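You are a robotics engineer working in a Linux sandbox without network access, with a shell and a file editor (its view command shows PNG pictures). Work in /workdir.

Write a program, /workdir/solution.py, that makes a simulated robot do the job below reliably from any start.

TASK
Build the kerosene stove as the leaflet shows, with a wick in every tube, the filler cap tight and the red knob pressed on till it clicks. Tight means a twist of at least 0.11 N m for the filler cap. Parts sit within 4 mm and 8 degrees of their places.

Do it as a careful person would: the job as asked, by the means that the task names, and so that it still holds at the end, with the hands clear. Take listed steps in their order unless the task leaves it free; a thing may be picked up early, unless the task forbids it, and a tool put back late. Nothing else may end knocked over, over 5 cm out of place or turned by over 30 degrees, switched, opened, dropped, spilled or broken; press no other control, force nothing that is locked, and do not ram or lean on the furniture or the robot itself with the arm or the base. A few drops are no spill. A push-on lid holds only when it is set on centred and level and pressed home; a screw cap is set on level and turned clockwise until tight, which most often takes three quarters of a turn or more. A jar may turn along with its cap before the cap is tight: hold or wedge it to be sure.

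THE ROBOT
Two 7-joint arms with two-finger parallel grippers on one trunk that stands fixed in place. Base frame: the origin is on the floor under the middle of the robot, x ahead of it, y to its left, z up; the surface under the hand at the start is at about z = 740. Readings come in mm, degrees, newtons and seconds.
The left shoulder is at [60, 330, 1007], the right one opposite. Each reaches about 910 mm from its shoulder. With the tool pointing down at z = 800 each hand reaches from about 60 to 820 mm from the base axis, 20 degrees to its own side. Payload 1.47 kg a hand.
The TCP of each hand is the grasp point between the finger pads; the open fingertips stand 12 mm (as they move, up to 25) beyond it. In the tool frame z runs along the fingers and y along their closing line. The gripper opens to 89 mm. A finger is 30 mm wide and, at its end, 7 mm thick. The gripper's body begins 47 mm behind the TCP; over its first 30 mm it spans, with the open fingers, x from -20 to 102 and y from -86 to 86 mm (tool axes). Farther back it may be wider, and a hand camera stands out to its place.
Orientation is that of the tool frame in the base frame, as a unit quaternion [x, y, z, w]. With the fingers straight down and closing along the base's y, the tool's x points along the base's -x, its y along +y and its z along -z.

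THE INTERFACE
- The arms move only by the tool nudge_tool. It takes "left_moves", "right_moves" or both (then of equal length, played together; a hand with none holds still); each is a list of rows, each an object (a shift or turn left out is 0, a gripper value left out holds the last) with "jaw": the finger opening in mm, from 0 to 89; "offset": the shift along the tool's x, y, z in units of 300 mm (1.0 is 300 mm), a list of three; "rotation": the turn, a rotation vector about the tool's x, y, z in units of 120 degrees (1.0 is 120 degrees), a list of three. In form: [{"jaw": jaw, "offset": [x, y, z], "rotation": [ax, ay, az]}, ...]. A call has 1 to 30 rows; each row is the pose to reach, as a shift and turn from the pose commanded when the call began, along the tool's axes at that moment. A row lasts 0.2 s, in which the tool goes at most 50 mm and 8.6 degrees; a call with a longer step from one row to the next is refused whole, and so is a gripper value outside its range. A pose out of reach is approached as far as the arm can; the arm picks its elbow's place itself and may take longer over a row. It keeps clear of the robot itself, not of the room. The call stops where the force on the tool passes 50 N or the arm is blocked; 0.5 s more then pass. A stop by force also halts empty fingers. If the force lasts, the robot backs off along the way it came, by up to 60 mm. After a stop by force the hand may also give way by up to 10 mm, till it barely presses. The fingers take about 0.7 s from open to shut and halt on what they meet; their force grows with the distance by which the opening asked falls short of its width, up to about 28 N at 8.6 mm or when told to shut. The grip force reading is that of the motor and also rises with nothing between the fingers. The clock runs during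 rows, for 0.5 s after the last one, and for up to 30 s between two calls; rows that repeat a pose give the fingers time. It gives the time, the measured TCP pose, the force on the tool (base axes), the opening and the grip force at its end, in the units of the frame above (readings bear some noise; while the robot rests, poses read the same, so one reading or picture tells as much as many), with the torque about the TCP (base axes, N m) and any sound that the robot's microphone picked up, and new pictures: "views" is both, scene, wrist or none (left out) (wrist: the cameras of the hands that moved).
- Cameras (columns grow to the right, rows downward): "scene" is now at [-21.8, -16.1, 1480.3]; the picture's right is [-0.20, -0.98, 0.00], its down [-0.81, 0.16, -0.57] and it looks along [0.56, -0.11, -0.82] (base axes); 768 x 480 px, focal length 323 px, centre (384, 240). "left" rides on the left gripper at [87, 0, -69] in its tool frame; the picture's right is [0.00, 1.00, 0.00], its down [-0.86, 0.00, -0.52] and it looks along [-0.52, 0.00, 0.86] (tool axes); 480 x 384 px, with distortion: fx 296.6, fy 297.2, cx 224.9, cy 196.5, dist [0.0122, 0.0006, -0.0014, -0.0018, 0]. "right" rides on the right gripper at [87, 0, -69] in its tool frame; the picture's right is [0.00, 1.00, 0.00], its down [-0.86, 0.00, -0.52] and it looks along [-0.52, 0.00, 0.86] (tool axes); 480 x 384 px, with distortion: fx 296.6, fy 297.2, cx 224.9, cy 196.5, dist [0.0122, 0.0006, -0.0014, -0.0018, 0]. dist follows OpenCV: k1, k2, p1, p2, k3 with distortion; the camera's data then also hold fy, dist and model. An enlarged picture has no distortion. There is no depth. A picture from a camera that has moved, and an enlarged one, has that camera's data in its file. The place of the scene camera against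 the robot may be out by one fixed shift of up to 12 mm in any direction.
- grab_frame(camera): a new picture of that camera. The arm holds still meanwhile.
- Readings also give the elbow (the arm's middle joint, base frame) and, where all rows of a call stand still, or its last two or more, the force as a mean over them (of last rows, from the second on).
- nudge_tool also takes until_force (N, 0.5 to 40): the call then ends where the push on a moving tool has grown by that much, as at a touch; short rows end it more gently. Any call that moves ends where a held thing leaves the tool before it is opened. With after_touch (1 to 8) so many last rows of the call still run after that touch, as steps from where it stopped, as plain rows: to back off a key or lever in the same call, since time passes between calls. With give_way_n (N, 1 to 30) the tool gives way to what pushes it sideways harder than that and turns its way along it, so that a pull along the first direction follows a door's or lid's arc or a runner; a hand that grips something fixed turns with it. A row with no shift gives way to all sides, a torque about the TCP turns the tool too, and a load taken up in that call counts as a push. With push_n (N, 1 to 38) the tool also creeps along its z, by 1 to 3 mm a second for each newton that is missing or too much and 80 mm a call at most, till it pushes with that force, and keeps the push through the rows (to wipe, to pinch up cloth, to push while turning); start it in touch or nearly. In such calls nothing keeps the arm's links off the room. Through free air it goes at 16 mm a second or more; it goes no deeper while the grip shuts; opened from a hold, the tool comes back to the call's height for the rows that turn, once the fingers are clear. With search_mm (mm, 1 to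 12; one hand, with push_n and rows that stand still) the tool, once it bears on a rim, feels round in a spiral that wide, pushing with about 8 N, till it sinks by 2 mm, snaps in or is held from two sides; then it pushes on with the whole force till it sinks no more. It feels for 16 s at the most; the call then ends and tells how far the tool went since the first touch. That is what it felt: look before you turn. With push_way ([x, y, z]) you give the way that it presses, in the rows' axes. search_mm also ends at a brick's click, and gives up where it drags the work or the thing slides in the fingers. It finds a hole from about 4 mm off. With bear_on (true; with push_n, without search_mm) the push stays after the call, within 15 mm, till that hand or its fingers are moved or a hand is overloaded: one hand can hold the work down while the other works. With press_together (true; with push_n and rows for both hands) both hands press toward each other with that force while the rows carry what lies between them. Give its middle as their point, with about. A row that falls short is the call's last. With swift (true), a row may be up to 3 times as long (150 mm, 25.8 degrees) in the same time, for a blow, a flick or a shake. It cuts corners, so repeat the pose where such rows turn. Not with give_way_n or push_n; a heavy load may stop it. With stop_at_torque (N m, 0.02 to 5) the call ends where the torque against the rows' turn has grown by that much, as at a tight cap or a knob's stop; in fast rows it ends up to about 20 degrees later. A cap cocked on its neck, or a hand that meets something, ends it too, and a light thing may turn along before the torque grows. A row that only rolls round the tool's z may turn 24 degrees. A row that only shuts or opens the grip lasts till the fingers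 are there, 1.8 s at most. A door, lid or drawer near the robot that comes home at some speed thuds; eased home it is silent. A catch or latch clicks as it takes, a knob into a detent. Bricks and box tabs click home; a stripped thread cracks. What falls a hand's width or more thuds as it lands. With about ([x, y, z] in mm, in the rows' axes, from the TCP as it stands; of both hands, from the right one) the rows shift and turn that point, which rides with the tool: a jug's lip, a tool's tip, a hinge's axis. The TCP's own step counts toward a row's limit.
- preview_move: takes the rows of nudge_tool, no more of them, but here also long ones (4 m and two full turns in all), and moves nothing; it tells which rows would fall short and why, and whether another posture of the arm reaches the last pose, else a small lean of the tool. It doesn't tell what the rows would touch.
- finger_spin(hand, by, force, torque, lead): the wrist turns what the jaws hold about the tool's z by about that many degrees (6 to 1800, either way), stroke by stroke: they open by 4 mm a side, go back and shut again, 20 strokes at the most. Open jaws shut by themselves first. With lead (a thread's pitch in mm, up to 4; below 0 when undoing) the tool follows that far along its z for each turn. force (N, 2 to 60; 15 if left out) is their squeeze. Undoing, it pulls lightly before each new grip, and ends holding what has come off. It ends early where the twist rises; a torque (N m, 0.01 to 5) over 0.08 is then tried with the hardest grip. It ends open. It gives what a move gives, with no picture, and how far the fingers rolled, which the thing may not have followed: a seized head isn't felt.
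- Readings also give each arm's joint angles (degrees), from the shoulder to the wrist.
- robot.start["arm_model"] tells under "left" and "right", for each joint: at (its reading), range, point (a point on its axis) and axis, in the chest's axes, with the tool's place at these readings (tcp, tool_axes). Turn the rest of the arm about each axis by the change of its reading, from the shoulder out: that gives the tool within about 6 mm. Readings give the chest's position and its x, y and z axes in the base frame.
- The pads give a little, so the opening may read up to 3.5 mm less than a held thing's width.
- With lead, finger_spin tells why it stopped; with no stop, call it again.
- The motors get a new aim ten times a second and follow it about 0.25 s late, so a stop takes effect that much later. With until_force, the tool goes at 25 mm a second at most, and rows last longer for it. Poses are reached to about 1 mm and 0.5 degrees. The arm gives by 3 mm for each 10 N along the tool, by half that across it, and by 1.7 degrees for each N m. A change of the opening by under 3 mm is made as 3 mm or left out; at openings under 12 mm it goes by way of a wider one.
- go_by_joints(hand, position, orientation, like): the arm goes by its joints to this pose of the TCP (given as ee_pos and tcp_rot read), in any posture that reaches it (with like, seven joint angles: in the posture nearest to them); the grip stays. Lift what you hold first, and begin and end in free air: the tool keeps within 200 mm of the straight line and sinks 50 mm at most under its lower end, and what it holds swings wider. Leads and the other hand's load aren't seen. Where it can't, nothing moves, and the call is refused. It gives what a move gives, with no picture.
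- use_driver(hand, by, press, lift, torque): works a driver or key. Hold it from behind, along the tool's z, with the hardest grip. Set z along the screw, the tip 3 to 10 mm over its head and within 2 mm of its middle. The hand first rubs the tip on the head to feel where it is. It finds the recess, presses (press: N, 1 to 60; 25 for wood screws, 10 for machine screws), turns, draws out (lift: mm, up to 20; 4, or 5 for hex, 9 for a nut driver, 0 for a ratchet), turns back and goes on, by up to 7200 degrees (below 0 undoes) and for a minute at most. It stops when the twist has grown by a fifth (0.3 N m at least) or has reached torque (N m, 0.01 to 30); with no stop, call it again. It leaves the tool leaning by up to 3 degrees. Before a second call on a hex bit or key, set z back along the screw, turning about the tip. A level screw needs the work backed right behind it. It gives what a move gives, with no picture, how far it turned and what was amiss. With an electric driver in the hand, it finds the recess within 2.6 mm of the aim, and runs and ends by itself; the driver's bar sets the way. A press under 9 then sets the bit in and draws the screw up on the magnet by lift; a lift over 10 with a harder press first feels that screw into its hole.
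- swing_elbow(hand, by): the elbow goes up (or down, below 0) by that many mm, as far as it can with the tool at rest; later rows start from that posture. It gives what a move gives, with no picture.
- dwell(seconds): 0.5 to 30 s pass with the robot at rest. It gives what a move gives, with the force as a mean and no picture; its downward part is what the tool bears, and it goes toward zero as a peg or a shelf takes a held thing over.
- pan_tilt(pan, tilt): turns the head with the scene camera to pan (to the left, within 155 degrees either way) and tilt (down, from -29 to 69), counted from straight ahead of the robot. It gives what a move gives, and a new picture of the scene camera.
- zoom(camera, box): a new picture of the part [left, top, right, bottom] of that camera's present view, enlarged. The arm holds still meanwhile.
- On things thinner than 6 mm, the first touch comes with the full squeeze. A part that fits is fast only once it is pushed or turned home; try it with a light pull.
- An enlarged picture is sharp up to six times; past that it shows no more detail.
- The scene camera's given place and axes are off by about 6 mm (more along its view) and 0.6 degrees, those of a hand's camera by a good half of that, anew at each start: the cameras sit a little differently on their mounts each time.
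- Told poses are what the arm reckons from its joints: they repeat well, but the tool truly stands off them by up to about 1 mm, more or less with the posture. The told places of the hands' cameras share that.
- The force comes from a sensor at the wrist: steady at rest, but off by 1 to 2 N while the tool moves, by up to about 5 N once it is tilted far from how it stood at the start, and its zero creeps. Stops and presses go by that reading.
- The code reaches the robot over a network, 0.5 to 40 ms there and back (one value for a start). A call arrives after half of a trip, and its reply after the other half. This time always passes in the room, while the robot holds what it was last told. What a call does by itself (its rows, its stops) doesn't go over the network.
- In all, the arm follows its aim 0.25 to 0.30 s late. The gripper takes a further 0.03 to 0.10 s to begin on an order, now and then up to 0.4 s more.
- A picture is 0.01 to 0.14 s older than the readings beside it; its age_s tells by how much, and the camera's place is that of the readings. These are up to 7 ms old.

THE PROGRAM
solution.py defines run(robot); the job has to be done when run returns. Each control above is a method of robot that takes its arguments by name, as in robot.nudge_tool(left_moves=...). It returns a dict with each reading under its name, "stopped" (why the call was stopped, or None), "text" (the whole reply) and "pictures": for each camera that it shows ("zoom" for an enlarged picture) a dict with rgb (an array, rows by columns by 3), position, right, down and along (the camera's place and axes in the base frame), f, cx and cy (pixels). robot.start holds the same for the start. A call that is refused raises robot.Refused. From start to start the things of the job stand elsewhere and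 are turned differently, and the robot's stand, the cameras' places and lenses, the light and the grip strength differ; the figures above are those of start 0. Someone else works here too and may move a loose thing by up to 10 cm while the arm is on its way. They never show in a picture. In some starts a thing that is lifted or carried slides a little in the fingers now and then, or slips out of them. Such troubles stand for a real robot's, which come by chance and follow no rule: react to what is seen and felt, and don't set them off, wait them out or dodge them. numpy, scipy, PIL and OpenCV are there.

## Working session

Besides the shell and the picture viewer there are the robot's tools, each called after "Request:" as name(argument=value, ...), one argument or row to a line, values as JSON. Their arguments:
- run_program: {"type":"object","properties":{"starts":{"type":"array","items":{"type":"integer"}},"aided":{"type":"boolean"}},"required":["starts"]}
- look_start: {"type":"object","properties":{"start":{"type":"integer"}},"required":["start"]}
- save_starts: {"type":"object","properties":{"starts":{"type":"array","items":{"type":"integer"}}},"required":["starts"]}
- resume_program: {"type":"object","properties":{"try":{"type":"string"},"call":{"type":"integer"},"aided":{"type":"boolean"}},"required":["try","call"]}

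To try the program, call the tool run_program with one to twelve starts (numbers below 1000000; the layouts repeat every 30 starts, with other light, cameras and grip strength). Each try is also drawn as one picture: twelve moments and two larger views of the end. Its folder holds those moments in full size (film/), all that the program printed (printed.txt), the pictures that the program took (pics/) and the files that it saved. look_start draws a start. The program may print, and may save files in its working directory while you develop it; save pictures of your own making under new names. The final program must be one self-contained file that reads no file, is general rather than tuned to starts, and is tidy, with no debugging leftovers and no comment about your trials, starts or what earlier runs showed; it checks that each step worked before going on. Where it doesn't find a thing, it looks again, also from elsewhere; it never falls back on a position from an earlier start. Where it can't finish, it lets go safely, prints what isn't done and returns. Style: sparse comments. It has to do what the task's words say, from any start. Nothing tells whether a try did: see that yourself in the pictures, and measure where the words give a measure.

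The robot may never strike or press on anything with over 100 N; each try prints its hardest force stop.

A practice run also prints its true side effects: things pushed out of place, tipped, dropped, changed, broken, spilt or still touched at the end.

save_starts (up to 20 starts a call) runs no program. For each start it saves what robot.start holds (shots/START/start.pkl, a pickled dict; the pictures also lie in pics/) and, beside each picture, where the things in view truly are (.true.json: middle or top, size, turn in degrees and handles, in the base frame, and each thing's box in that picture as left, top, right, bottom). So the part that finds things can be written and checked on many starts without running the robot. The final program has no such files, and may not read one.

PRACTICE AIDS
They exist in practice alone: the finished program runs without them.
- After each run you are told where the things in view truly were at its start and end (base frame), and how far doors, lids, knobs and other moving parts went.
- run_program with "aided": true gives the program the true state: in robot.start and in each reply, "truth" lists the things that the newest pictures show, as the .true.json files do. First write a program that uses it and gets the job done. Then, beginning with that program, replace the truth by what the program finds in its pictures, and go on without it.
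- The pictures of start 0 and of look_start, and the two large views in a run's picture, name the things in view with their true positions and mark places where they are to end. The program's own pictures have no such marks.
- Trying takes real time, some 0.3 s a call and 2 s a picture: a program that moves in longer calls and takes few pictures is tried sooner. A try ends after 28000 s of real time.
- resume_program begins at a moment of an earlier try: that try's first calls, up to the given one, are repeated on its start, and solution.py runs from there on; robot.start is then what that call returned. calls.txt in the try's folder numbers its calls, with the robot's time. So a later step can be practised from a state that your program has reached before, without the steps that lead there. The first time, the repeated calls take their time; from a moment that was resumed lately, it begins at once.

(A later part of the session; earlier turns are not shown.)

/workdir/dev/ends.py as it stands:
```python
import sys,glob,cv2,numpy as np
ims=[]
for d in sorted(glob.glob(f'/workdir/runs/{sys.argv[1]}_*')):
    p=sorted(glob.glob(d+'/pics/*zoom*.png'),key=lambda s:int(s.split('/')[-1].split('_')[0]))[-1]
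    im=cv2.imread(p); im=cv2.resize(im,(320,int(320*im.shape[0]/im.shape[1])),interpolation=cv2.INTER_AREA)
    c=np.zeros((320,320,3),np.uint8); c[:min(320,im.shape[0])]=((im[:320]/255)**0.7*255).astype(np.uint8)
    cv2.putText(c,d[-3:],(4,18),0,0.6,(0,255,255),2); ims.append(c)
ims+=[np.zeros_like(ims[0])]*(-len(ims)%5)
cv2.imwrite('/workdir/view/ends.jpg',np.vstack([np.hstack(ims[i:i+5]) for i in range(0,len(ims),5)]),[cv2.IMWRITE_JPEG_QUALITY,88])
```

```bash
cd /workdir && cmp solution.py dev/final_057.py && echo same && python3 dev/ends.py 058 && wc -l solution.py
```

```text
same
2460 solution.py
```

View /workdir/view/ends.jpg

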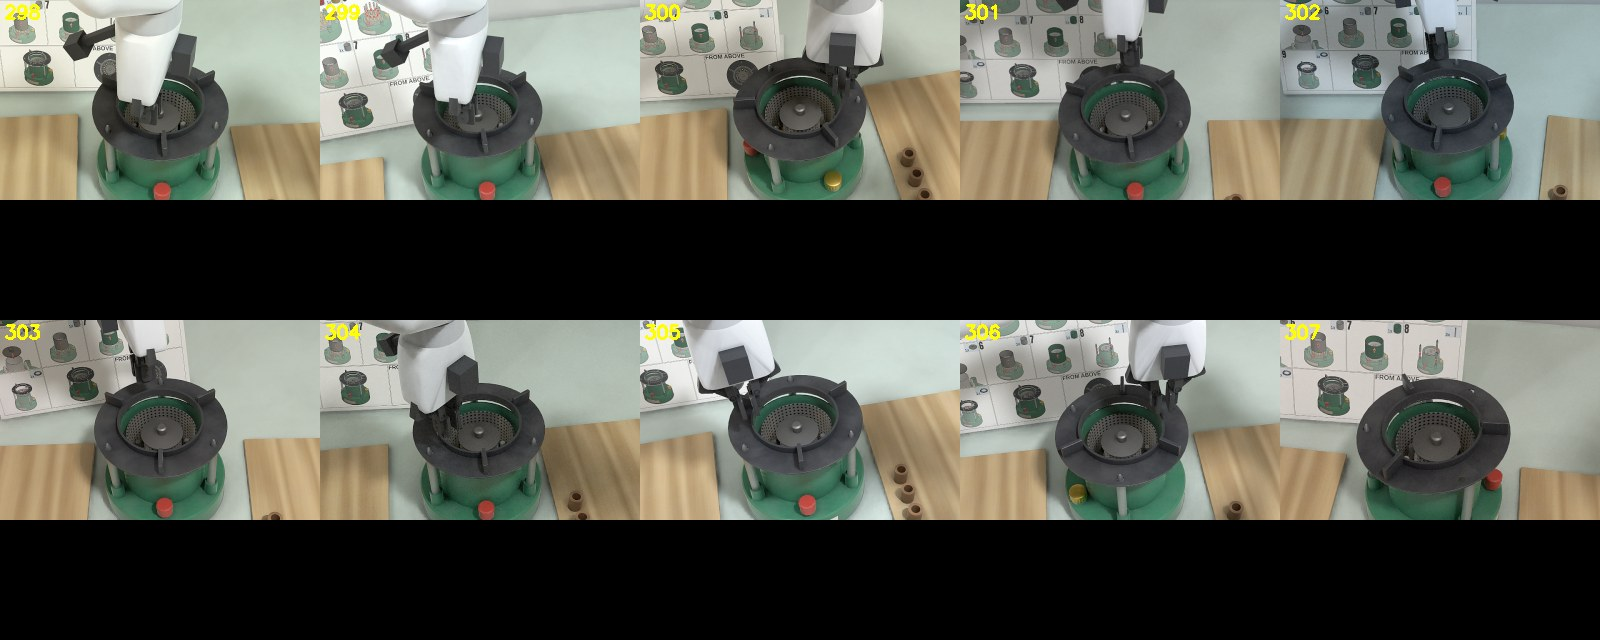

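```bash
cd /workdir && cat dev/ends.py && ls | head -30 && ls -d tries/058* 2>/dev/null | head -12; grep -n "def run" -A45 solution.py | tail -60
```

```text
import sys,glob,cv2,numpy as np
ims=[]
for d in sorted(glob.glob(f'/workdir/runs/{sys.argv[1]}_*')):
    p=sorted(glob.glob(d+'/pics/*zoom*.png'),key=lambda s:int(s.split('/')[-1].split('_')[0]))[-1]
    im=cv2.imread(p); im=cv2.resize(im,(320,int(320*im.shape[0]/im.shape[1])),interpolation=cv2.INTER_AREA)
    c=np.zeros((320,320,3),np.uint8); c[:min(320,im.shape[0])]=((im[:320]/255)**0.7*255).astype(np.uint8)
    cv2.putText(c,d[-3:],(4,18),0,0.6,(0,255,255),2); ims.append(c)
ims+=[np.zeros_like(ims[0])]*(-len(ims)%5)
cv2.imwrite('/workdir/view/ends.jpg',np.vstack([np.hstack(ims[i:i+5]) for i in range(0,len(ims),5)]),[cv2.IMWRITE_JPEG_QUALITY,88])
dev
log.txt
pics
runs
shots
solution.py
src
src_bak_0545
src_bak_1000
src_bak_1100
src_bak_1320
src_bak_1350
src_bak_1620
src_bak_1655
src_bak_1740
src_bak_1815
start0
view
2454:def run(robot):
2455-    builder = Builder(robot)
2456-    try:
2457-        builder.build()
2458-    except Exception as trouble:
2459-        print(f'Stopping: {trouble}.')
2460-    builder.finish()
```

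Request:
run_program(
  starts=[308,369,310,311,312,313,314,315,316,317],
)

```text
start 308: the program ran to its end; ended at 1028 s after 661 calls; force stops 0; side effects: none; picture: runs/059_start308/film.png
truly, at the start (base frame, mm): stove tank middle [516.0, 54.0, 790.0], turned 178.0 degrees; wick middle [328.0, 432.0, 776.0], turned -87.0 degrees; wick middle [331.0, 392.0, 776.0], turned -87.0 degrees; wick middle [333.0, 352.0, 776.0], turned -87.0 degrees; wick middle [335.0, 312.0, 776.0], turned -87.0 degrees; wick middle [337.0, 272.0, 776.0], turned -87.0 degrees; wick middle [370.0, 435.0, 776.0], turned -87.0 degrees; wick middle [373.0, 395.0, 776.0], turned -87.0 degrees; wick middle [375.0, 355.0, 776.0], turned -87.0 degrees; wick middle [377.0, 315.0, 776.0], turned -87.0 degrees; wick middle [379.0, 275.0, 776.0], turned -87.0 degrees; inner sleeve middle [667.0, -133.0, 789.0], turned -111.0 degrees; outer sleeve middle [359.0, -364.0, 797.0], turned 177.0 degrees; heat shield middle [668.0, -312.0, 804.0], turned 74.0 degrees; flame spreader middle [517.0, -142.0, 762.0], turned -88.0 degrees; stove leg middle [353.0, -137.0, 818.0], turned -88.0 degrees
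truly, at the end (base frame, mm): stove tank middle [516.0, 53.0, 790.0], turned 178.0 degrees; wick middle [474.0, 41.0, 838.0], turned -130.0 degrees; wick middle [490.0, 18.0, 838.0], turned -139.0 degrees; wick middle [514.0, 9.0, 838.0], turned -129.0 degrees; wick middle [541.0, 17.0, 838.0], turned -118.0 degrees; wick middle [557.0, 38.0, 838.0], turned -109.0 degrees; wick middle [475.0, 68.0, 838.0], turned -138.0 degrees; wick middle [491.0, 90.0, 838.0], turned -129.0 degrees; wick middle [518.0, 97.0, 838.0], turned -119.0 degrees; wick middle [544.0, 88.0, 838.0], turned -109.0 degrees; wick middle [559.0, 66.0, 838.0], turned -99.0 degrees; inner sleeve middle [516.0, 53.0, 853.0], turned -88.0 degrees; outer sleeve middle [517.0, 54.0, 853.0], turned -135.0 degrees; heat shield middle [516.0, 53.0, 852.0], turned 114.0 degrees; flame spreader middle [516.0, 54.0, 901.0], turned -70.0 degrees; stove leg middle [436.0, 103.0, 864.0], turned -70.0 degrees
Trying again: the pot ring is not where it was.
The stove is built.

start 369: the program ran to its end; ended at 1159 s after 752 calls; force stops 0; side effects: none; picture: runs/059_start369/film.png
truly, at the start (base frame, mm): stove tank middle [723.0, 12.0, 790.0], turned -90.0 degrees; wick middle [552.0, 411.0, 776.0], turned -93.0 degrees; wick middle [550.0, 371.0, 776.0], turned -93.0 degrees; wick middle [547.0, 331.0, 776.0], turned -93.0 degrees; wick middle [545.0, 291.0, 776.0], turned -93.0 degrees; wick middle [543.0, 251.0, 776.0], turned -93.0 degrees; wick middle [594.0, 408.0, 776.0], turned -93.0 degrees; wick middle [592.0, 368.0, 776.0], turned -93.0 degrees; wick middle [589.0, 328.0, 776.0], turned -93.0 degrees; wick middle [587.0, 288.0, 776.0], turned -93.0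 degrees; wick middle [584.0, 248.0, 776.0], turned -93.0 degrees; inner sleeve middle [855.0, -164.0, 788.0], turned -53.0 degrees; outer sleeve middle [563.0, -367.0, 799.0], turned -161.0 degrees; heat shield middle [756.0, -390.0, 806.0], turned 25.0 degrees; flame spreader middle [712.0, -214.0, 762.0], turned 147.0 degrees; stove leg middle [550.0, -180.0, 818.0], turned -90.0 degrees
truly, at the end (base frame, mm): stove tank middle [722.0, 10.0, 790.0], turned -90.0 degrees; wick middle [677.0, 10.0, 838.0], turned -125.0 degrees; wick middle [686.0, 36.0, 838.0], turned -123.0 degrees; wick middle [708.0, 52.0, 838.0], turned -114.0 degrees; wick middle [735.0, 52.0, 838.0], turned -89.0 degrees; wick middle [757.0, 35.0, 838.0], turned -153.0 degrees; wick middle [685.0, -16.0, 838.0], turned -133.0 degrees; wick middle [708.0, -33.0, 838.0], turned -134.0 degrees; wick middle [735.0, -32.0, 838.0], turned -92.0 degrees; wick middle [757.0, -16.0, 838.0], turned -151.0 degrees; wick middle [765.0, 9.0, 838.0], turned -144.0 degrees; outer sleeve middle [721.0, 10.0, 853.0], turned -129.0 degrees; heat shield middle [721.0, 11.0, 852.0], turned 75.0 degrees; flame spreader middle [721.0, 11.0, 901.0], turned 127.0 degrees; stove leg middle [674.0, -72.0, 864.0], turned -90.0 degrees; stove leg middle [674.0, 92.0, 864.0], turned -70.0 degrees
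Trying again: the pot ring is not where it was.
The stove is built.

start 310: the program ran to its end; ended at 985 s after 626 calls; force stops 0; side effects: none; picture: runs/059_start310/film.png
truly, at the start (base frame, mm): stove tank middle [436.0, -30.0, 790.0], turned -5.0 degrees; wick middle [312.0, 347.0, 776.0], turned -86.0 degrees; wick middle [315.0, 307.0, 776.0], turned -86.0 degrees; wick middle [318.0, 267.0, 776.0], turned -86.0 degrees; wick middle [321.0, 227.0, 776.0], turned -86.0 degrees; wick middle [323.0, 187.0, 776.0], turned -86.0 degrees; wick middle [354.0, 350.0, 776.0], turned -86.0 degrees; wick middle [357.0, 310.0, 776.0], turned -86.0 degrees; wick middle [360.0, 270.0, 776.0], turned -86.0 degrees; wick middle [362.0, 230.0, 776.0], turned -86.0 degrees; wick middle [365.0, 190.0, 776.0], turned -86.0 degrees; inner sleeve middle [690.0, -131.0, 782.0], turned 10.0 degrees; outer sleeve middle [308.0, -347.0, 799.0], turned -54.0 degrees; heat shield middle [532.0, -486.0, 805.0], turned -61.0 degrees; flame spreader middle [463.0, -240.0, 762.0], turned -90.0 degrees; stove leg middle [300.0, -230.0, 818.0], turned -90.0 degrees
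truly, at the end (base frame, mm): stove tank middle [437.0, -30.0, 790.0], turned -5.0 degrees; wick middle [409.0, -63.0, 838.0], turned -131.0 degrees; wick middle [433.0, -74.0, 838.0], turned -130.0 degrees; wick middle [459.0, -67.0, 838.0], turned -111.0 degrees; wick middle [478.0, -48.0, 838.0], turned -102.0 degrees; wick middle [397.0, -13.0, 838.0], turned -131.0 degrees; wick middle [414.0, 7.0, 838.0], turned -126.0 degrees; wick middle [440.0, 14.0, 838.0], turned -111.0 degrees; wick middle [465.0, 3.0, 838.0], turned -106.0 degrees; wick middle [480.0, -20.0, 838.0], turned -101.0 degrees; inner sleeve middle [438.0, -30.0, 853.0], turned 30.0 degrees; outer sleeve middle [437.0, -31.0, 853.0], turned 3.0 degrees; heat shield middle [438.0, -30.0, 852.0], turned -10.0 degrees; flame spreader middle [438.0, -31.0, 901.0], turned -65.0 degrees; stove leg middle [351.0, -70.0, 864.0], turned -75.0 degrees; stove leg middle [445.0, 65.0, 864.0], turned -55.0 degrees
The stove is built.

start 311: the program ran to its end; ended at 1064 s after 656 calls; force stops 0; side effects: none; picture: runs/059_start311/film.png
truly, at the start (base frame, mm): stove tank middle [618.0, 128.0, 790.0], turned 0.0 degrees; wick middle [445.0, 505.0, 776.0], turned -90.0 degrees; wick middle [445.0, 465.0, 776.0], turned -90.0 degrees; wick middle [445.0, 425.0, 776.0], turned -90.0 degrees; wick middle [445.0, 385.0, 776.0], turned -90.0 degrees; wick middle [445.0, 345.0, 776.0], turned -90.0 degrees; wick middle [487.0, 505.0, 776.0], turned -90.0 degrees; wick middle [487.0, 465.0, 776.0], turned -90.0 degrees; wick middle [487.0, 425.0, 776.0], turned -90.0 degrees; wick middle [487.0, 385.0, 776.0], turned -90.0 degrees; wick middle [487.0, 345.0, 776.0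], turned -90.0 degrees; inner sleeve middle [875.0, 23.0, 782.0], turned 146.0 degrees; outer sleeve middle [463.0, -182.0, 799.0], turned 75.0 degrees; heat shield middle [726.0, -309.0, 804.0], turned 162.0 degrees; flame spreader middle [612.0, -134.0, 762.0], turned -73.0 degrees; stove leg middle [450.0, -80.0, 818.0], turned -90.0 degrees
truly, at the end (base frame, mm): stove tank middle [619.0, 128.0, 790.0], turned 0.0 degrees; wick middle [576.0, 114.0, 838.0], turned -135.0 degrees; wick middle [592.0, 92.0, 838.0], turned -135.0 degrees; wick middle [618.0, 83.0, 838.0], turned -130.0 degrees; wick middle [644.0, 92.0, 838.0], turned -120.0 degrees; wick middle [660.0, 114.0, 838.0], turned -110.0 degrees; wick middle [577.0, 141.0, 838.0], turned -130.0 degrees; wick middle [592.0, 163.0, 838.0], turned -126.0 degrees; wick middle [618.0, 171.0, 838.0], turned -120.0 degrees; wick middle [645.0, 163.0, 838.0], turned -115.0 degrees; wick middle [660.0, 141.0, 838.0], turned -110.0 degrees; inner sleeve middle [619.0, 128.0, 853.0], turned -158.0 degrees; outer sleeve middle [619.0, 127.0, 853.0], turned 104.0 degrees; heat shield middle [618.0, 127.0, 852.0], turned -157.0 degrees; flame spreader middle [619.0, 128.0, 901.0], turned -58.0 degrees; stove leg middle [536.0, 80.0, 864.0], turned -70.0 degrees
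The stove is built.

start 312: the program ran to its end; ended at 1043 s after 646 calls; force stops 0; side effects: none; picture: runs/059_start312/film.png
truly, at the start (base frame, mm): stove tank middle [615.0, 10.0, 790.0], turned -90.0 degrees; wick middle [463.0, 399.0, 776.0], turned -87.0 degrees; wick middle [465.0, 359.0, 776.0], turned -87.0 degrees; wick middle [466.0, 319.0, 776.0], turned -87.0 degrees; wick middle [468.0, 279.0, 776.0], turned -87.0 degrees; wick middle [470.0, 239.0, 776.0], turned -87.0 degrees; wick middle [505.0, 401.0, 776.0], turned -87.0 degrees; wick middle [507.0, 361.0, 776.0], turned -87.0 degrees; wick middle [508.0, 321.0, 776.0], turned -87.0 degrees; wick middle [510.0, 281.0, 776.0], turned -87.0 degrees; wick middle [512.0, 241.0, 776.0], turned -87.0 degrees; inner sleeve middle [739.0, -183.0, 791.0], turned -17.0 degrees; outer sleeve middle [428.0, -278.0, 799.0], turned 105.0 degrees; heat shield middle [767.0, -341.0, 804.0], turned 61.0 degrees; flame spreader middle [604.0, -193.0, 762.0], turned -89.0 degrees; stove leg middle [441.0, -186.0, 818.0], turned -89.0 degrees
truly, at the end (base frame, mm): stove tank middle [615.0, 10.0, 790.0], turned -90.0 degrees; wick middle [572.0, 10.0, 838.0], turned -128.0 degrees; wick middle [580.0, 36.0, 838.0], turned -118.0 degrees; wick middle [602.0, -31.0, 838.0], turned -117.0 degrees; wick middle [629.0, -32.0, 838.0], turned -113.0 degrees; wick middle [651.0, -16.0, 838.0], turned -108.0 degrees; wick middle [580.0, -16.0, 838.0], turned -132.0 degrees; wick middle [602.0, 52.0, 838.0], turned -118.0 degrees; wick middle [629.0, 52.0, 838.0], turned -112.0 degrees; wick middle [651.0, 36.0, 838.0], turned -109.0 degrees; wick middle [660.0, 11.0,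 838.0], turned -103.0 degrees; inner sleeve middle [615.0, 10.0, 853.0], turned 3.0 degrees; outer sleeve middle [615.0, 9.0, 853.0], turned 128.0 degrees; heat shield middle [615.0, 9.0, 852.0], turned 102.0 degrees; flame spreader middle [615.0, 9.0, 901.0], turned -74.0 degrees; stove leg middle [568.0, 92.0, 864.0], turned -69.0 degrees
The stove is built.

start 313: the program ran to its end; ended at 967 s after 608 calls; force stops 0; side effects: none; picture: runs/059_start313/film.png
truly, at the start (base frame, mm): stove tank middle [520.0, 12.0, 790.0], turned -82.0 degrees; wick middle [345.0, 405.0, 776.0], turned -90.0 degrees; wick middle [345.0, 365.0, 776.0], turned -90.0 degrees; wick middle [345.0, 325.0, 776.0], turned -90.0 degrees; wick middle [345.0, 285.0, 776.0], turned -90.0 degrees; wick middle [345.0, 245.0, 776.0], turned -90.0 degrees; wick middle [387.0, 405.0, 776.0], turned -90.0 degrees; wick middle [387.0, 365.0, 776.0], turned -90.0 degrees; wick middle [387.0, 325.0, 776.0], turned -90.0 degrees; wick middle [387.0, 285.0, 776.0], turned -90.0 degrees; wick middle [387.0, 245.0, 776.0], turned -90.0 degrees; inner sleeve middle [371.0, -415.0, 791.0], turned 61.0 degrees; outer sleeve middle [349.0, -277.0, 799.0], turned 159.0 degrees; heat shield middle [616.0, -411.0, 804.0], turned 45.0 degrees; flame spreader middle [513.0, -190.0, 762.0], turned -90.0 degrees; stove leg middle [350.0, -180.0, 818.0], turned -90.0 degrees
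truly, at the end (base frame, mm): stove tank middle [521.0, 12.0, 790.0], turned -82.0 degrees; wick middle [477.0, 7.0, 838.0], turned -142.0 degrees; wick middle [490.0, -18.0, 838.0], turned -142.0 degrees; wick middle [513.0, -31.0, 838.0], turned -122.0 degrees; wick middle [540.0, -28.0, 838.0], turned -117.0 degrees; wick middle [560.0, -9.0, 838.0], turned -107.0 degrees; wick middle [481.0, 33.0, 838.0], turned -132.0 degrees; wick middle [502.0, 52.0, 838.0], turned -127.0 degrees; wick middle [529.0, 55.0, 838.0], turned -122.0 degrees; wick middle [553.0, 43.0, 838.0], turned -112.0 degrees; wick middle [564.0, 19.0, 838.0], turned -107.0 degrees; inner sleeve middle [521.0, 13.0, 853.0], turned 114.0 degrees; outer sleeve middle [520.0, 13.0, 853.0], turned -169.0 degrees; heat shield middle [521.0, 11.0, 852.0], turned 92.0 degrees; flame spreader middle [521.0, 14.0, 901.0], turned -72.0 degrees; stove leg middle [462.0, 87.0, 864.0], turned -72.0 degrees
The stove is built.

start 314: the program ran to its end; ended at 1019 s after 620 calls; force stops 0; side effects: none; picture: runs/059_start314/film.png
truly, at the start (base frame, mm): stove tank middle [419.0, 50.0, 790.0], turned -94.0 degrees; wick middle [231.0, 436.0, 776.0], turned -87.0 degrees; wick middle [234.0, 396.0, 776.0], turned -87.0 degrees; wick middle [236.0, 356.0, 776.0], turned -87.0 degrees; wick middle [238.0, 317.0, 776.0], turned -87.0 degrees; wick middle [240.0, 277.0, 776.0], turned -87.0 degrees; wick middle [273.0, 439.0, 776.0], turned -87.0 degrees; wick middle [275.0, 399.0, 776.0], turned -87.0 degrees; wick middle [278.0, 359.0, 776.0], turned -87.0 degrees; wick middle [280.0, 319.0, 776.0], turned -87.0 degrees; wick middle [282.0, 279.0, 776.0], turned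 -87.0 degrees; inner sleeve middle [636.0, -127.0, 782.0], turned -42.0 degrees; outer sleeve middle [251.0, -318.0, 799.0], turned 163.0 degrees; heat shield middle [523.0, -287.0, 806.0], turned 177.0 degrees; flame spreader middle [413.0, -140.0, 762.0], turned -90.0 degrees; stove leg middle [250.0, -130.0, 818.0], turned -90.0 degrees
truly, at the end (base frame, mm): stove tank middle [419.0, 49.0, 790.0], turned -94.0 degrees; wick middle [435.0, 90.0, 838.0], turned -110.0 degrees; wick middle [430.0, 6.0, 838.0], turned 159.0 degrees; wick middle [453.0, 20.0, 838.0], turned -156.0 degrees; inner sleeve middle [419.0, 50.0, 853.0], turned -16.0 degrees; outer sleeve middle [419.0, 49.0, 853.0], turned 99.0 degrees; heat shield middle [419.0, 49.0, 852.0], turned -137.0 degrees; flame spreader middle [419.0, 50.0, 901.0], turned -74.0 degrees; stove leg middle [366.0, -30.0, 864.0], turned -74.0 degrees; stove leg middle [378.0, 134.0, 864.0], turned -24.0 degrees; stove leg middle [514.0, 42.0, 864.0], turned -84.0 degrees; pot ring middle [420.0, 49.0, 933.0], turned -94.0 degrees; filler cap middle [461.0, -35.0, 810.0], turned 3.0 degrees; wick knob middle [326.0, 56.0, 817.0], turned -3.0 degrees; wick board middle [377.0, 345.0, 753.0], turned -87.0 degrees; burner board middle [385.0, -235.0, 759.0], turned -90.0 degrees
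The stove is built.

start 315: the program ran to its end; ended at 1977 s after 1120 calls; force stops 0; side effects: none; picture: runs/059_start315/film.png
truly, at the start (base frame, mm): stove tank middle [402.0, 70.0, 790.0], turned -87.0 degrees; wick middle [245.0, 375.0, 776.0], turned -90.0 degrees; wick middle [245.0, 335.0, 776.0], turned -90.0 degrees; wick middle [245.0, 295.0, 776.0], turned -90.0 degrees; wick middle [287.0, 415.0, 776.0], turned -90.0 degrees; wick middle [287.0, 375.0, 776.0], turned -90.0 degrees; wick middle [287.0, 335.0, 776.0], turned -90.0 degrees; wick middle [287.0, 295.0, 776.0], turned -90.0 degrees; inner sleeve middle [562.0, -150.0, 790.0], turned 148.0 degrees; outer sleeve middle [308.0, -277.0, 799.0], turned 162.0 degrees; heat shield middle [506.0, -365.0, 804.0], turned -173.0 degrees; flame spreader middle [413.0, -140.0, 762.0], turned -90.0 degrees; stove leg middle [250.0, -130.0, 818.0], turned -90.0 degrees; stove leg middle [295.0, -130.0, 818.0], turned -90.0 degrees; stove leg middle [340.0, -130.0, 818.0], turned -90.0 degrees; pot ring middle [438.0, 364.0, 762.0], turned 101.0 degrees
truly, at the end (base frame, mm): stove tank middle [402.0, 69.0, 790.0], turned -87.0 degrees; wick middle [418.0, 28.0, 838.0], turned 173.0 degrees; wick middle [413.0, 111.0, 838.0], turned -132.0 degrees; inner sleeve middle [402.0, 69.0, 853.0], turned -177.0 degrees; outer sleeve middle [402.0, 69.0, 853.0], turned -154.0 degrees; heat shield middle [401.0, 68.0, 852.0], turned -120.0 degrees; flame spreader middle [403.0, 69.0, 901.0], turned -67.0 degrees; stove leg middle [358.0, -15.0, 864.0], turned -77.0 degrees; stove leg middle [497.0, 75.0, 864.0], turned -77.0 degrees; pot ring middle [438.0, 364.0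, 762.0], turned 101.0 degrees; filler cap middle [453.0, -10.0, 810.0], turned -25.0 degrees; wick knob middle [308.0, 64.0, 817.0], turned -58.0 degrees; wick board middle [385.0, 355.0, 753.0], turned -90.0 degrees; burner board middle [385.0, -235.0, 759.0], turned -90.0 degrees
Trying again: the leg slipped out of the fingers.
Trying again: no leg is to be seen.
Stopping: the leg is nowhere to be seen.
Not done: 1 x leg, 1 x pot ring.

start 316: the program ran to its end; ended at 983 s after 620 calls; force stops 0; side effects: none; picture: runs/059_start316/film.png
truly, at the start (base frame, mm): stove tank middle [615.0, -90.0, 790.0], turned -90.0 degrees; wick middle [428.0, 283.0, 776.0], turned -84.0 degrees; wick middle [432.0, 243.0, 776.0], turned -84.0 degrees; wick middle [436.0, 203.0, 776.0], turned -84.0 degrees; wick middle [440.0, 163.0, 776.0], turned -84.0 degrees; wick middle [443.0, 124.0, 776.0], turned -84.0 degrees; wick middle [470.0, 287.0, 776.0], turned -84.0 degrees; wick middle [473.0, 247.0, 776.0], turned -84.0 degrees; wick middle [477.0, 207.0, 776.0], turned -84.0 degrees; wick middle [481.0, 168.0, 776.0], turned -84.0 degrees; wick middle [485.0, 128.0, 776.0], turned -84.0 degrees; inner sleeve middle [710.0, -290.0, 791.0], turned -90.0 degrees; outer sleeve middle [458.0, -449.0, 799.0], turned 57.0 degrees; heat shield middle [715.0, -474.0, 806.0], turned -145.0 degrees; flame spreader middle [613.0, -290.0, 762.0], turned -90.0 degrees; stove leg middle [450.0, -280.0, 818.0], turned -90.0 degrees
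truly, at the end (base frame, mm): stove tank middle [615.0, -90.0, 790.0], turned -90.0 degrees; wick middle [571.0, -90.0, 838.0], turned -110.0 degrees; wick middle [579.0, -64.0, 838.0], turned -109.0 degrees; wick middle [601.0, -49.0, 838.0], turned -105.0 degrees; wick middle [629.0, -48.0, 838.0], turned -94.0 degrees; wick middle [651.0, -64.0, 838.0], turned -104.0 degrees; wick middle [580.0, -115.0, 838.0], turned -117.0 degrees; wick middle [601.0, -132.0, 838.0], turned -114.0 degrees; wick middle [629.0, -132.0, 838.0], turned -115.0 degrees; wick middle [651.0, -116.0, 838.0], turned -114.0 degrees; wick middle [660.0, -90.0, 838.0], turned -110.0 degrees; inner sleeve middle [615.0, -89.0, 853.0], turned -70.0 degrees; outer sleeve middle [616.0, -90.0, 853.0], turned 97.0 degrees; heat shield middle [614.0, -90.0, 852.0], turned -112.0 degrees; flame spreader middle [616.0, -90.0, 901.0], turned -71.0 degrees; stove leg middle [567.0, -172.0, 864.0], turned -80.0 degrees
The stove is built.

start 317: the program ran to its end; ended at 977 s after 609 calls; force stops 0; side effects: none; picture: runs/059_start317/film.png
truly, at the start (base frame, mm): stove tank middle [570.0, 58.0, 790.0], turned -180.0 degrees; wick middle [378.0, 430.0, 776.0], turned -87.0 degrees; wick middle [380.0, 391.0, 776.0], turned -87.0 degrees; wick middle [382.0, 351.0, 776.0], turned -87.0 degrees; wick middle [385.0, 311.0, 776.0], turned -87.0 degrees; wick middle [387.0, 271.0, 776.0], turned -87.0 degrees; wick middle [419.0, 433.0, 776.0], turned -87.0 degrees; wick middle [422.0, 393.0, 776.0], turned -87.0 degrees; wick middle [424.0, 353.0, 776.0], turned -87.0 degrees; wick middle [427.0, 313.0, 776.0], turned -87.0 degrees; wick middle [429.0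, 273.0, 776.0], turned -87.0 degrees; inner sleeve middle [739.0, -132.0, 788.0], turned 126.0 degrees; outer sleeve middle [420.0, -301.0, 799.0], turned 41.0 degrees; heat shield middle [688.0, -297.0, 806.0], turned -82.0 degrees; flame spreader middle [578.0, -142.0, 762.0], turned -84.0 degrees; stove leg middle [415.0, -149.0, 818.0], turned -84.0 degrees
truly, at the end (base frame, mm): stove tank middle [571.0, 58.0, 790.0], turned -180.0 degrees; wick middle [529.0, 72.0, 838.0], turned -137.0 degrees; wick middle [545.0, 93.0, 838.0], turned -121.0 degrees; wick middle [571.0, 102.0, 838.0], turned -116.0 degrees; wick middle [597.0, 94.0, 838.0], turned -106.0 degrees; wick middle [613.0, 72.0, 838.0], turned -100.0 degrees; wick middle [529.0, 44.0, 838.0], turned -136.0 degrees; wick middle [545.0, 22.0, 838.0], turned -131.0 degrees; wick middle [571.0, 14.0, 838.0], turned -116.0 degrees; wick middle [597.0, 23.0, 838.0], turned -116.0 degrees; wick middle [613.0, 45.0, 838.0], turned -106.0 degrees; inner sleeve middle [570.0, 59.0, 853.0], turned 146.0 degrees; outer sleeve middle [570.0, 58.0, 853.0], turned 81.0 degrees; heat shield middle [571.0, 59.0, 852.0], turned -49.0 degrees; flame spreader middle [570.0, 59.0, 901.0], turned -69.0 degrees; stove leg middle [488.0, 106.0, 864.0], turned -64.0 degrees
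The stove is built.
```

View /workdir/runs/059_start315/film.png

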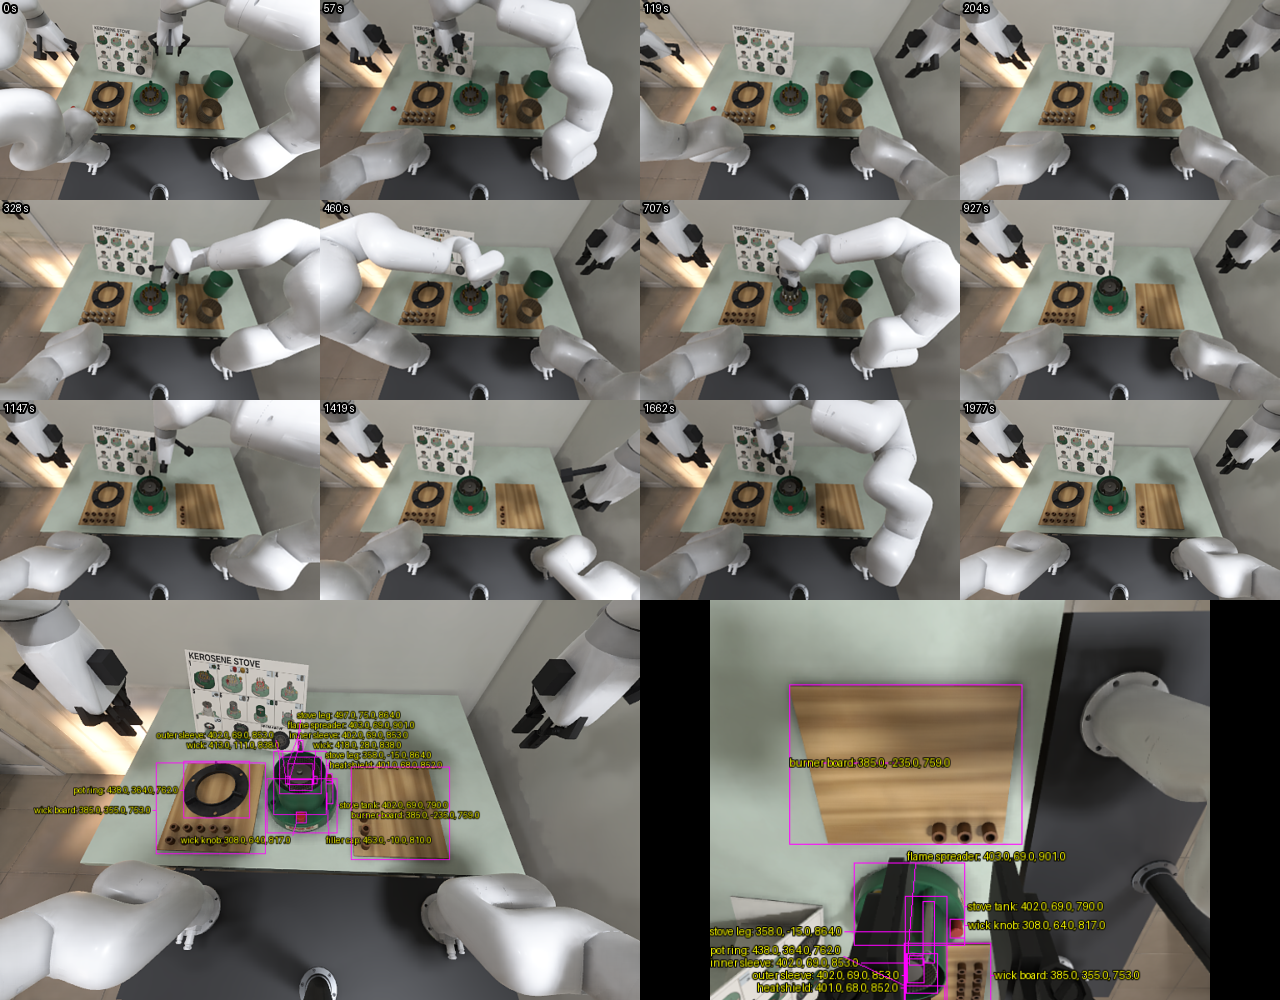

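```bash
cd /workdir && ls runs/059_start315 runs/059_start315/film; ls runs/059_start315/pics | wc -l; cat runs/059_start315/printed.txt; grep -n -i -E "left the tool|thud|slid|sound" runs/059_start315/calls.txt | cut -c1-260 | head -20; ls dev; ls src; wc -l src/*
```

```text
runs/059_start315:
calls.txt
film
film.png
pics
printed.txt
solution.py

runs/059_start315/film:
00_0s.png
01_57s.png
02_119s.png
03_204s.png
04_328s.png
05_460s.png
06_707s.png
07_927s.png
08_1147s.png
09_1419s.png
10_1662s.png
11_1977s.png
736
Trying again: the leg slipped out of the fingers.
Trying again: no leg is to be seen.
Stopping: the leg is nowhere to be seen.
Not done: 1 x leg, 1 x pot ring.
big.py
build.py
cal30.pkl
cal31.pkl
cal32.pkl
cal33.pkl
cal34.pkl
cal35.pkl
cal36.pkl
cal37.pkl
cal38.pkl
cal39.pkl
cal40.pkl
cal41.pkl
chk.py
collect.py
e40.py
e41.py
e42.py
e43.py
e44.py
e45.py
ed.py
ends.py
final_043.py
final_047.py
final_052.py
final_057.py
fm.py
lastscene.py
lg.sh
m_f.py
m_parts.py
m_parts2.py
m_tank.py
meas.py
mm.py
mont.py
off.py
p_256.py
p_capflip.py
p_drop.py
p_drop2.py
p_drop3.py
p_drop4.py
p_farA.py
p_farB.py
p_lane.py
p_push.py
p_resume.py
p_survey.py
p_twist.py
slides.py
spot.py
src_v1
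st.py
sv.py
t1.py
t10.py
t11.py
t12.py
t13.py
t14.py
t15.py
t16.py
t17.py
t18.py
t19.py
t2.py
t20.py
t21.py
t22.py
t23.py
t24.py
t25.py
t26.py
t27.py
t28.py
t29.py
t3.py
t30.py
t31.py
t32.py
t33.py
t34.py
t35.py
t36.py
t37.py
t4.py
t40.py
t41.py
t42.py
t43.py
t44.py
t45.py
t5.py
t50.py
t51.py
t52.py
t53.py
t54.py
t55.py
t56.py
t57.py
t58.py
t59.py
t6.py
t60.py
t61.py
t7.py
t70.py
t71.py
t72.py
t73.py
t74.py
t75.py
t76.py
t77.py
t78.py
t79.py
t8.py
t80.py
t81.py
t82.py
t9.py
tank.pkl
tr.sh
wst.py
xlib.py
00_head.py
05_dev.py
10_shapes.py
20_vision.py
30_things.py
40_arm.py
50_bench.py
60_build.py
    90 src/00_head.py
    26 src/05_dev.py
   198 src/10_shapes.py
   337 src/20_vision.py
   458 src/30_things.py
   215 src/40_arm.py
   433 src/50_bench.py
   776 src/60_build.py
  2533 total
```

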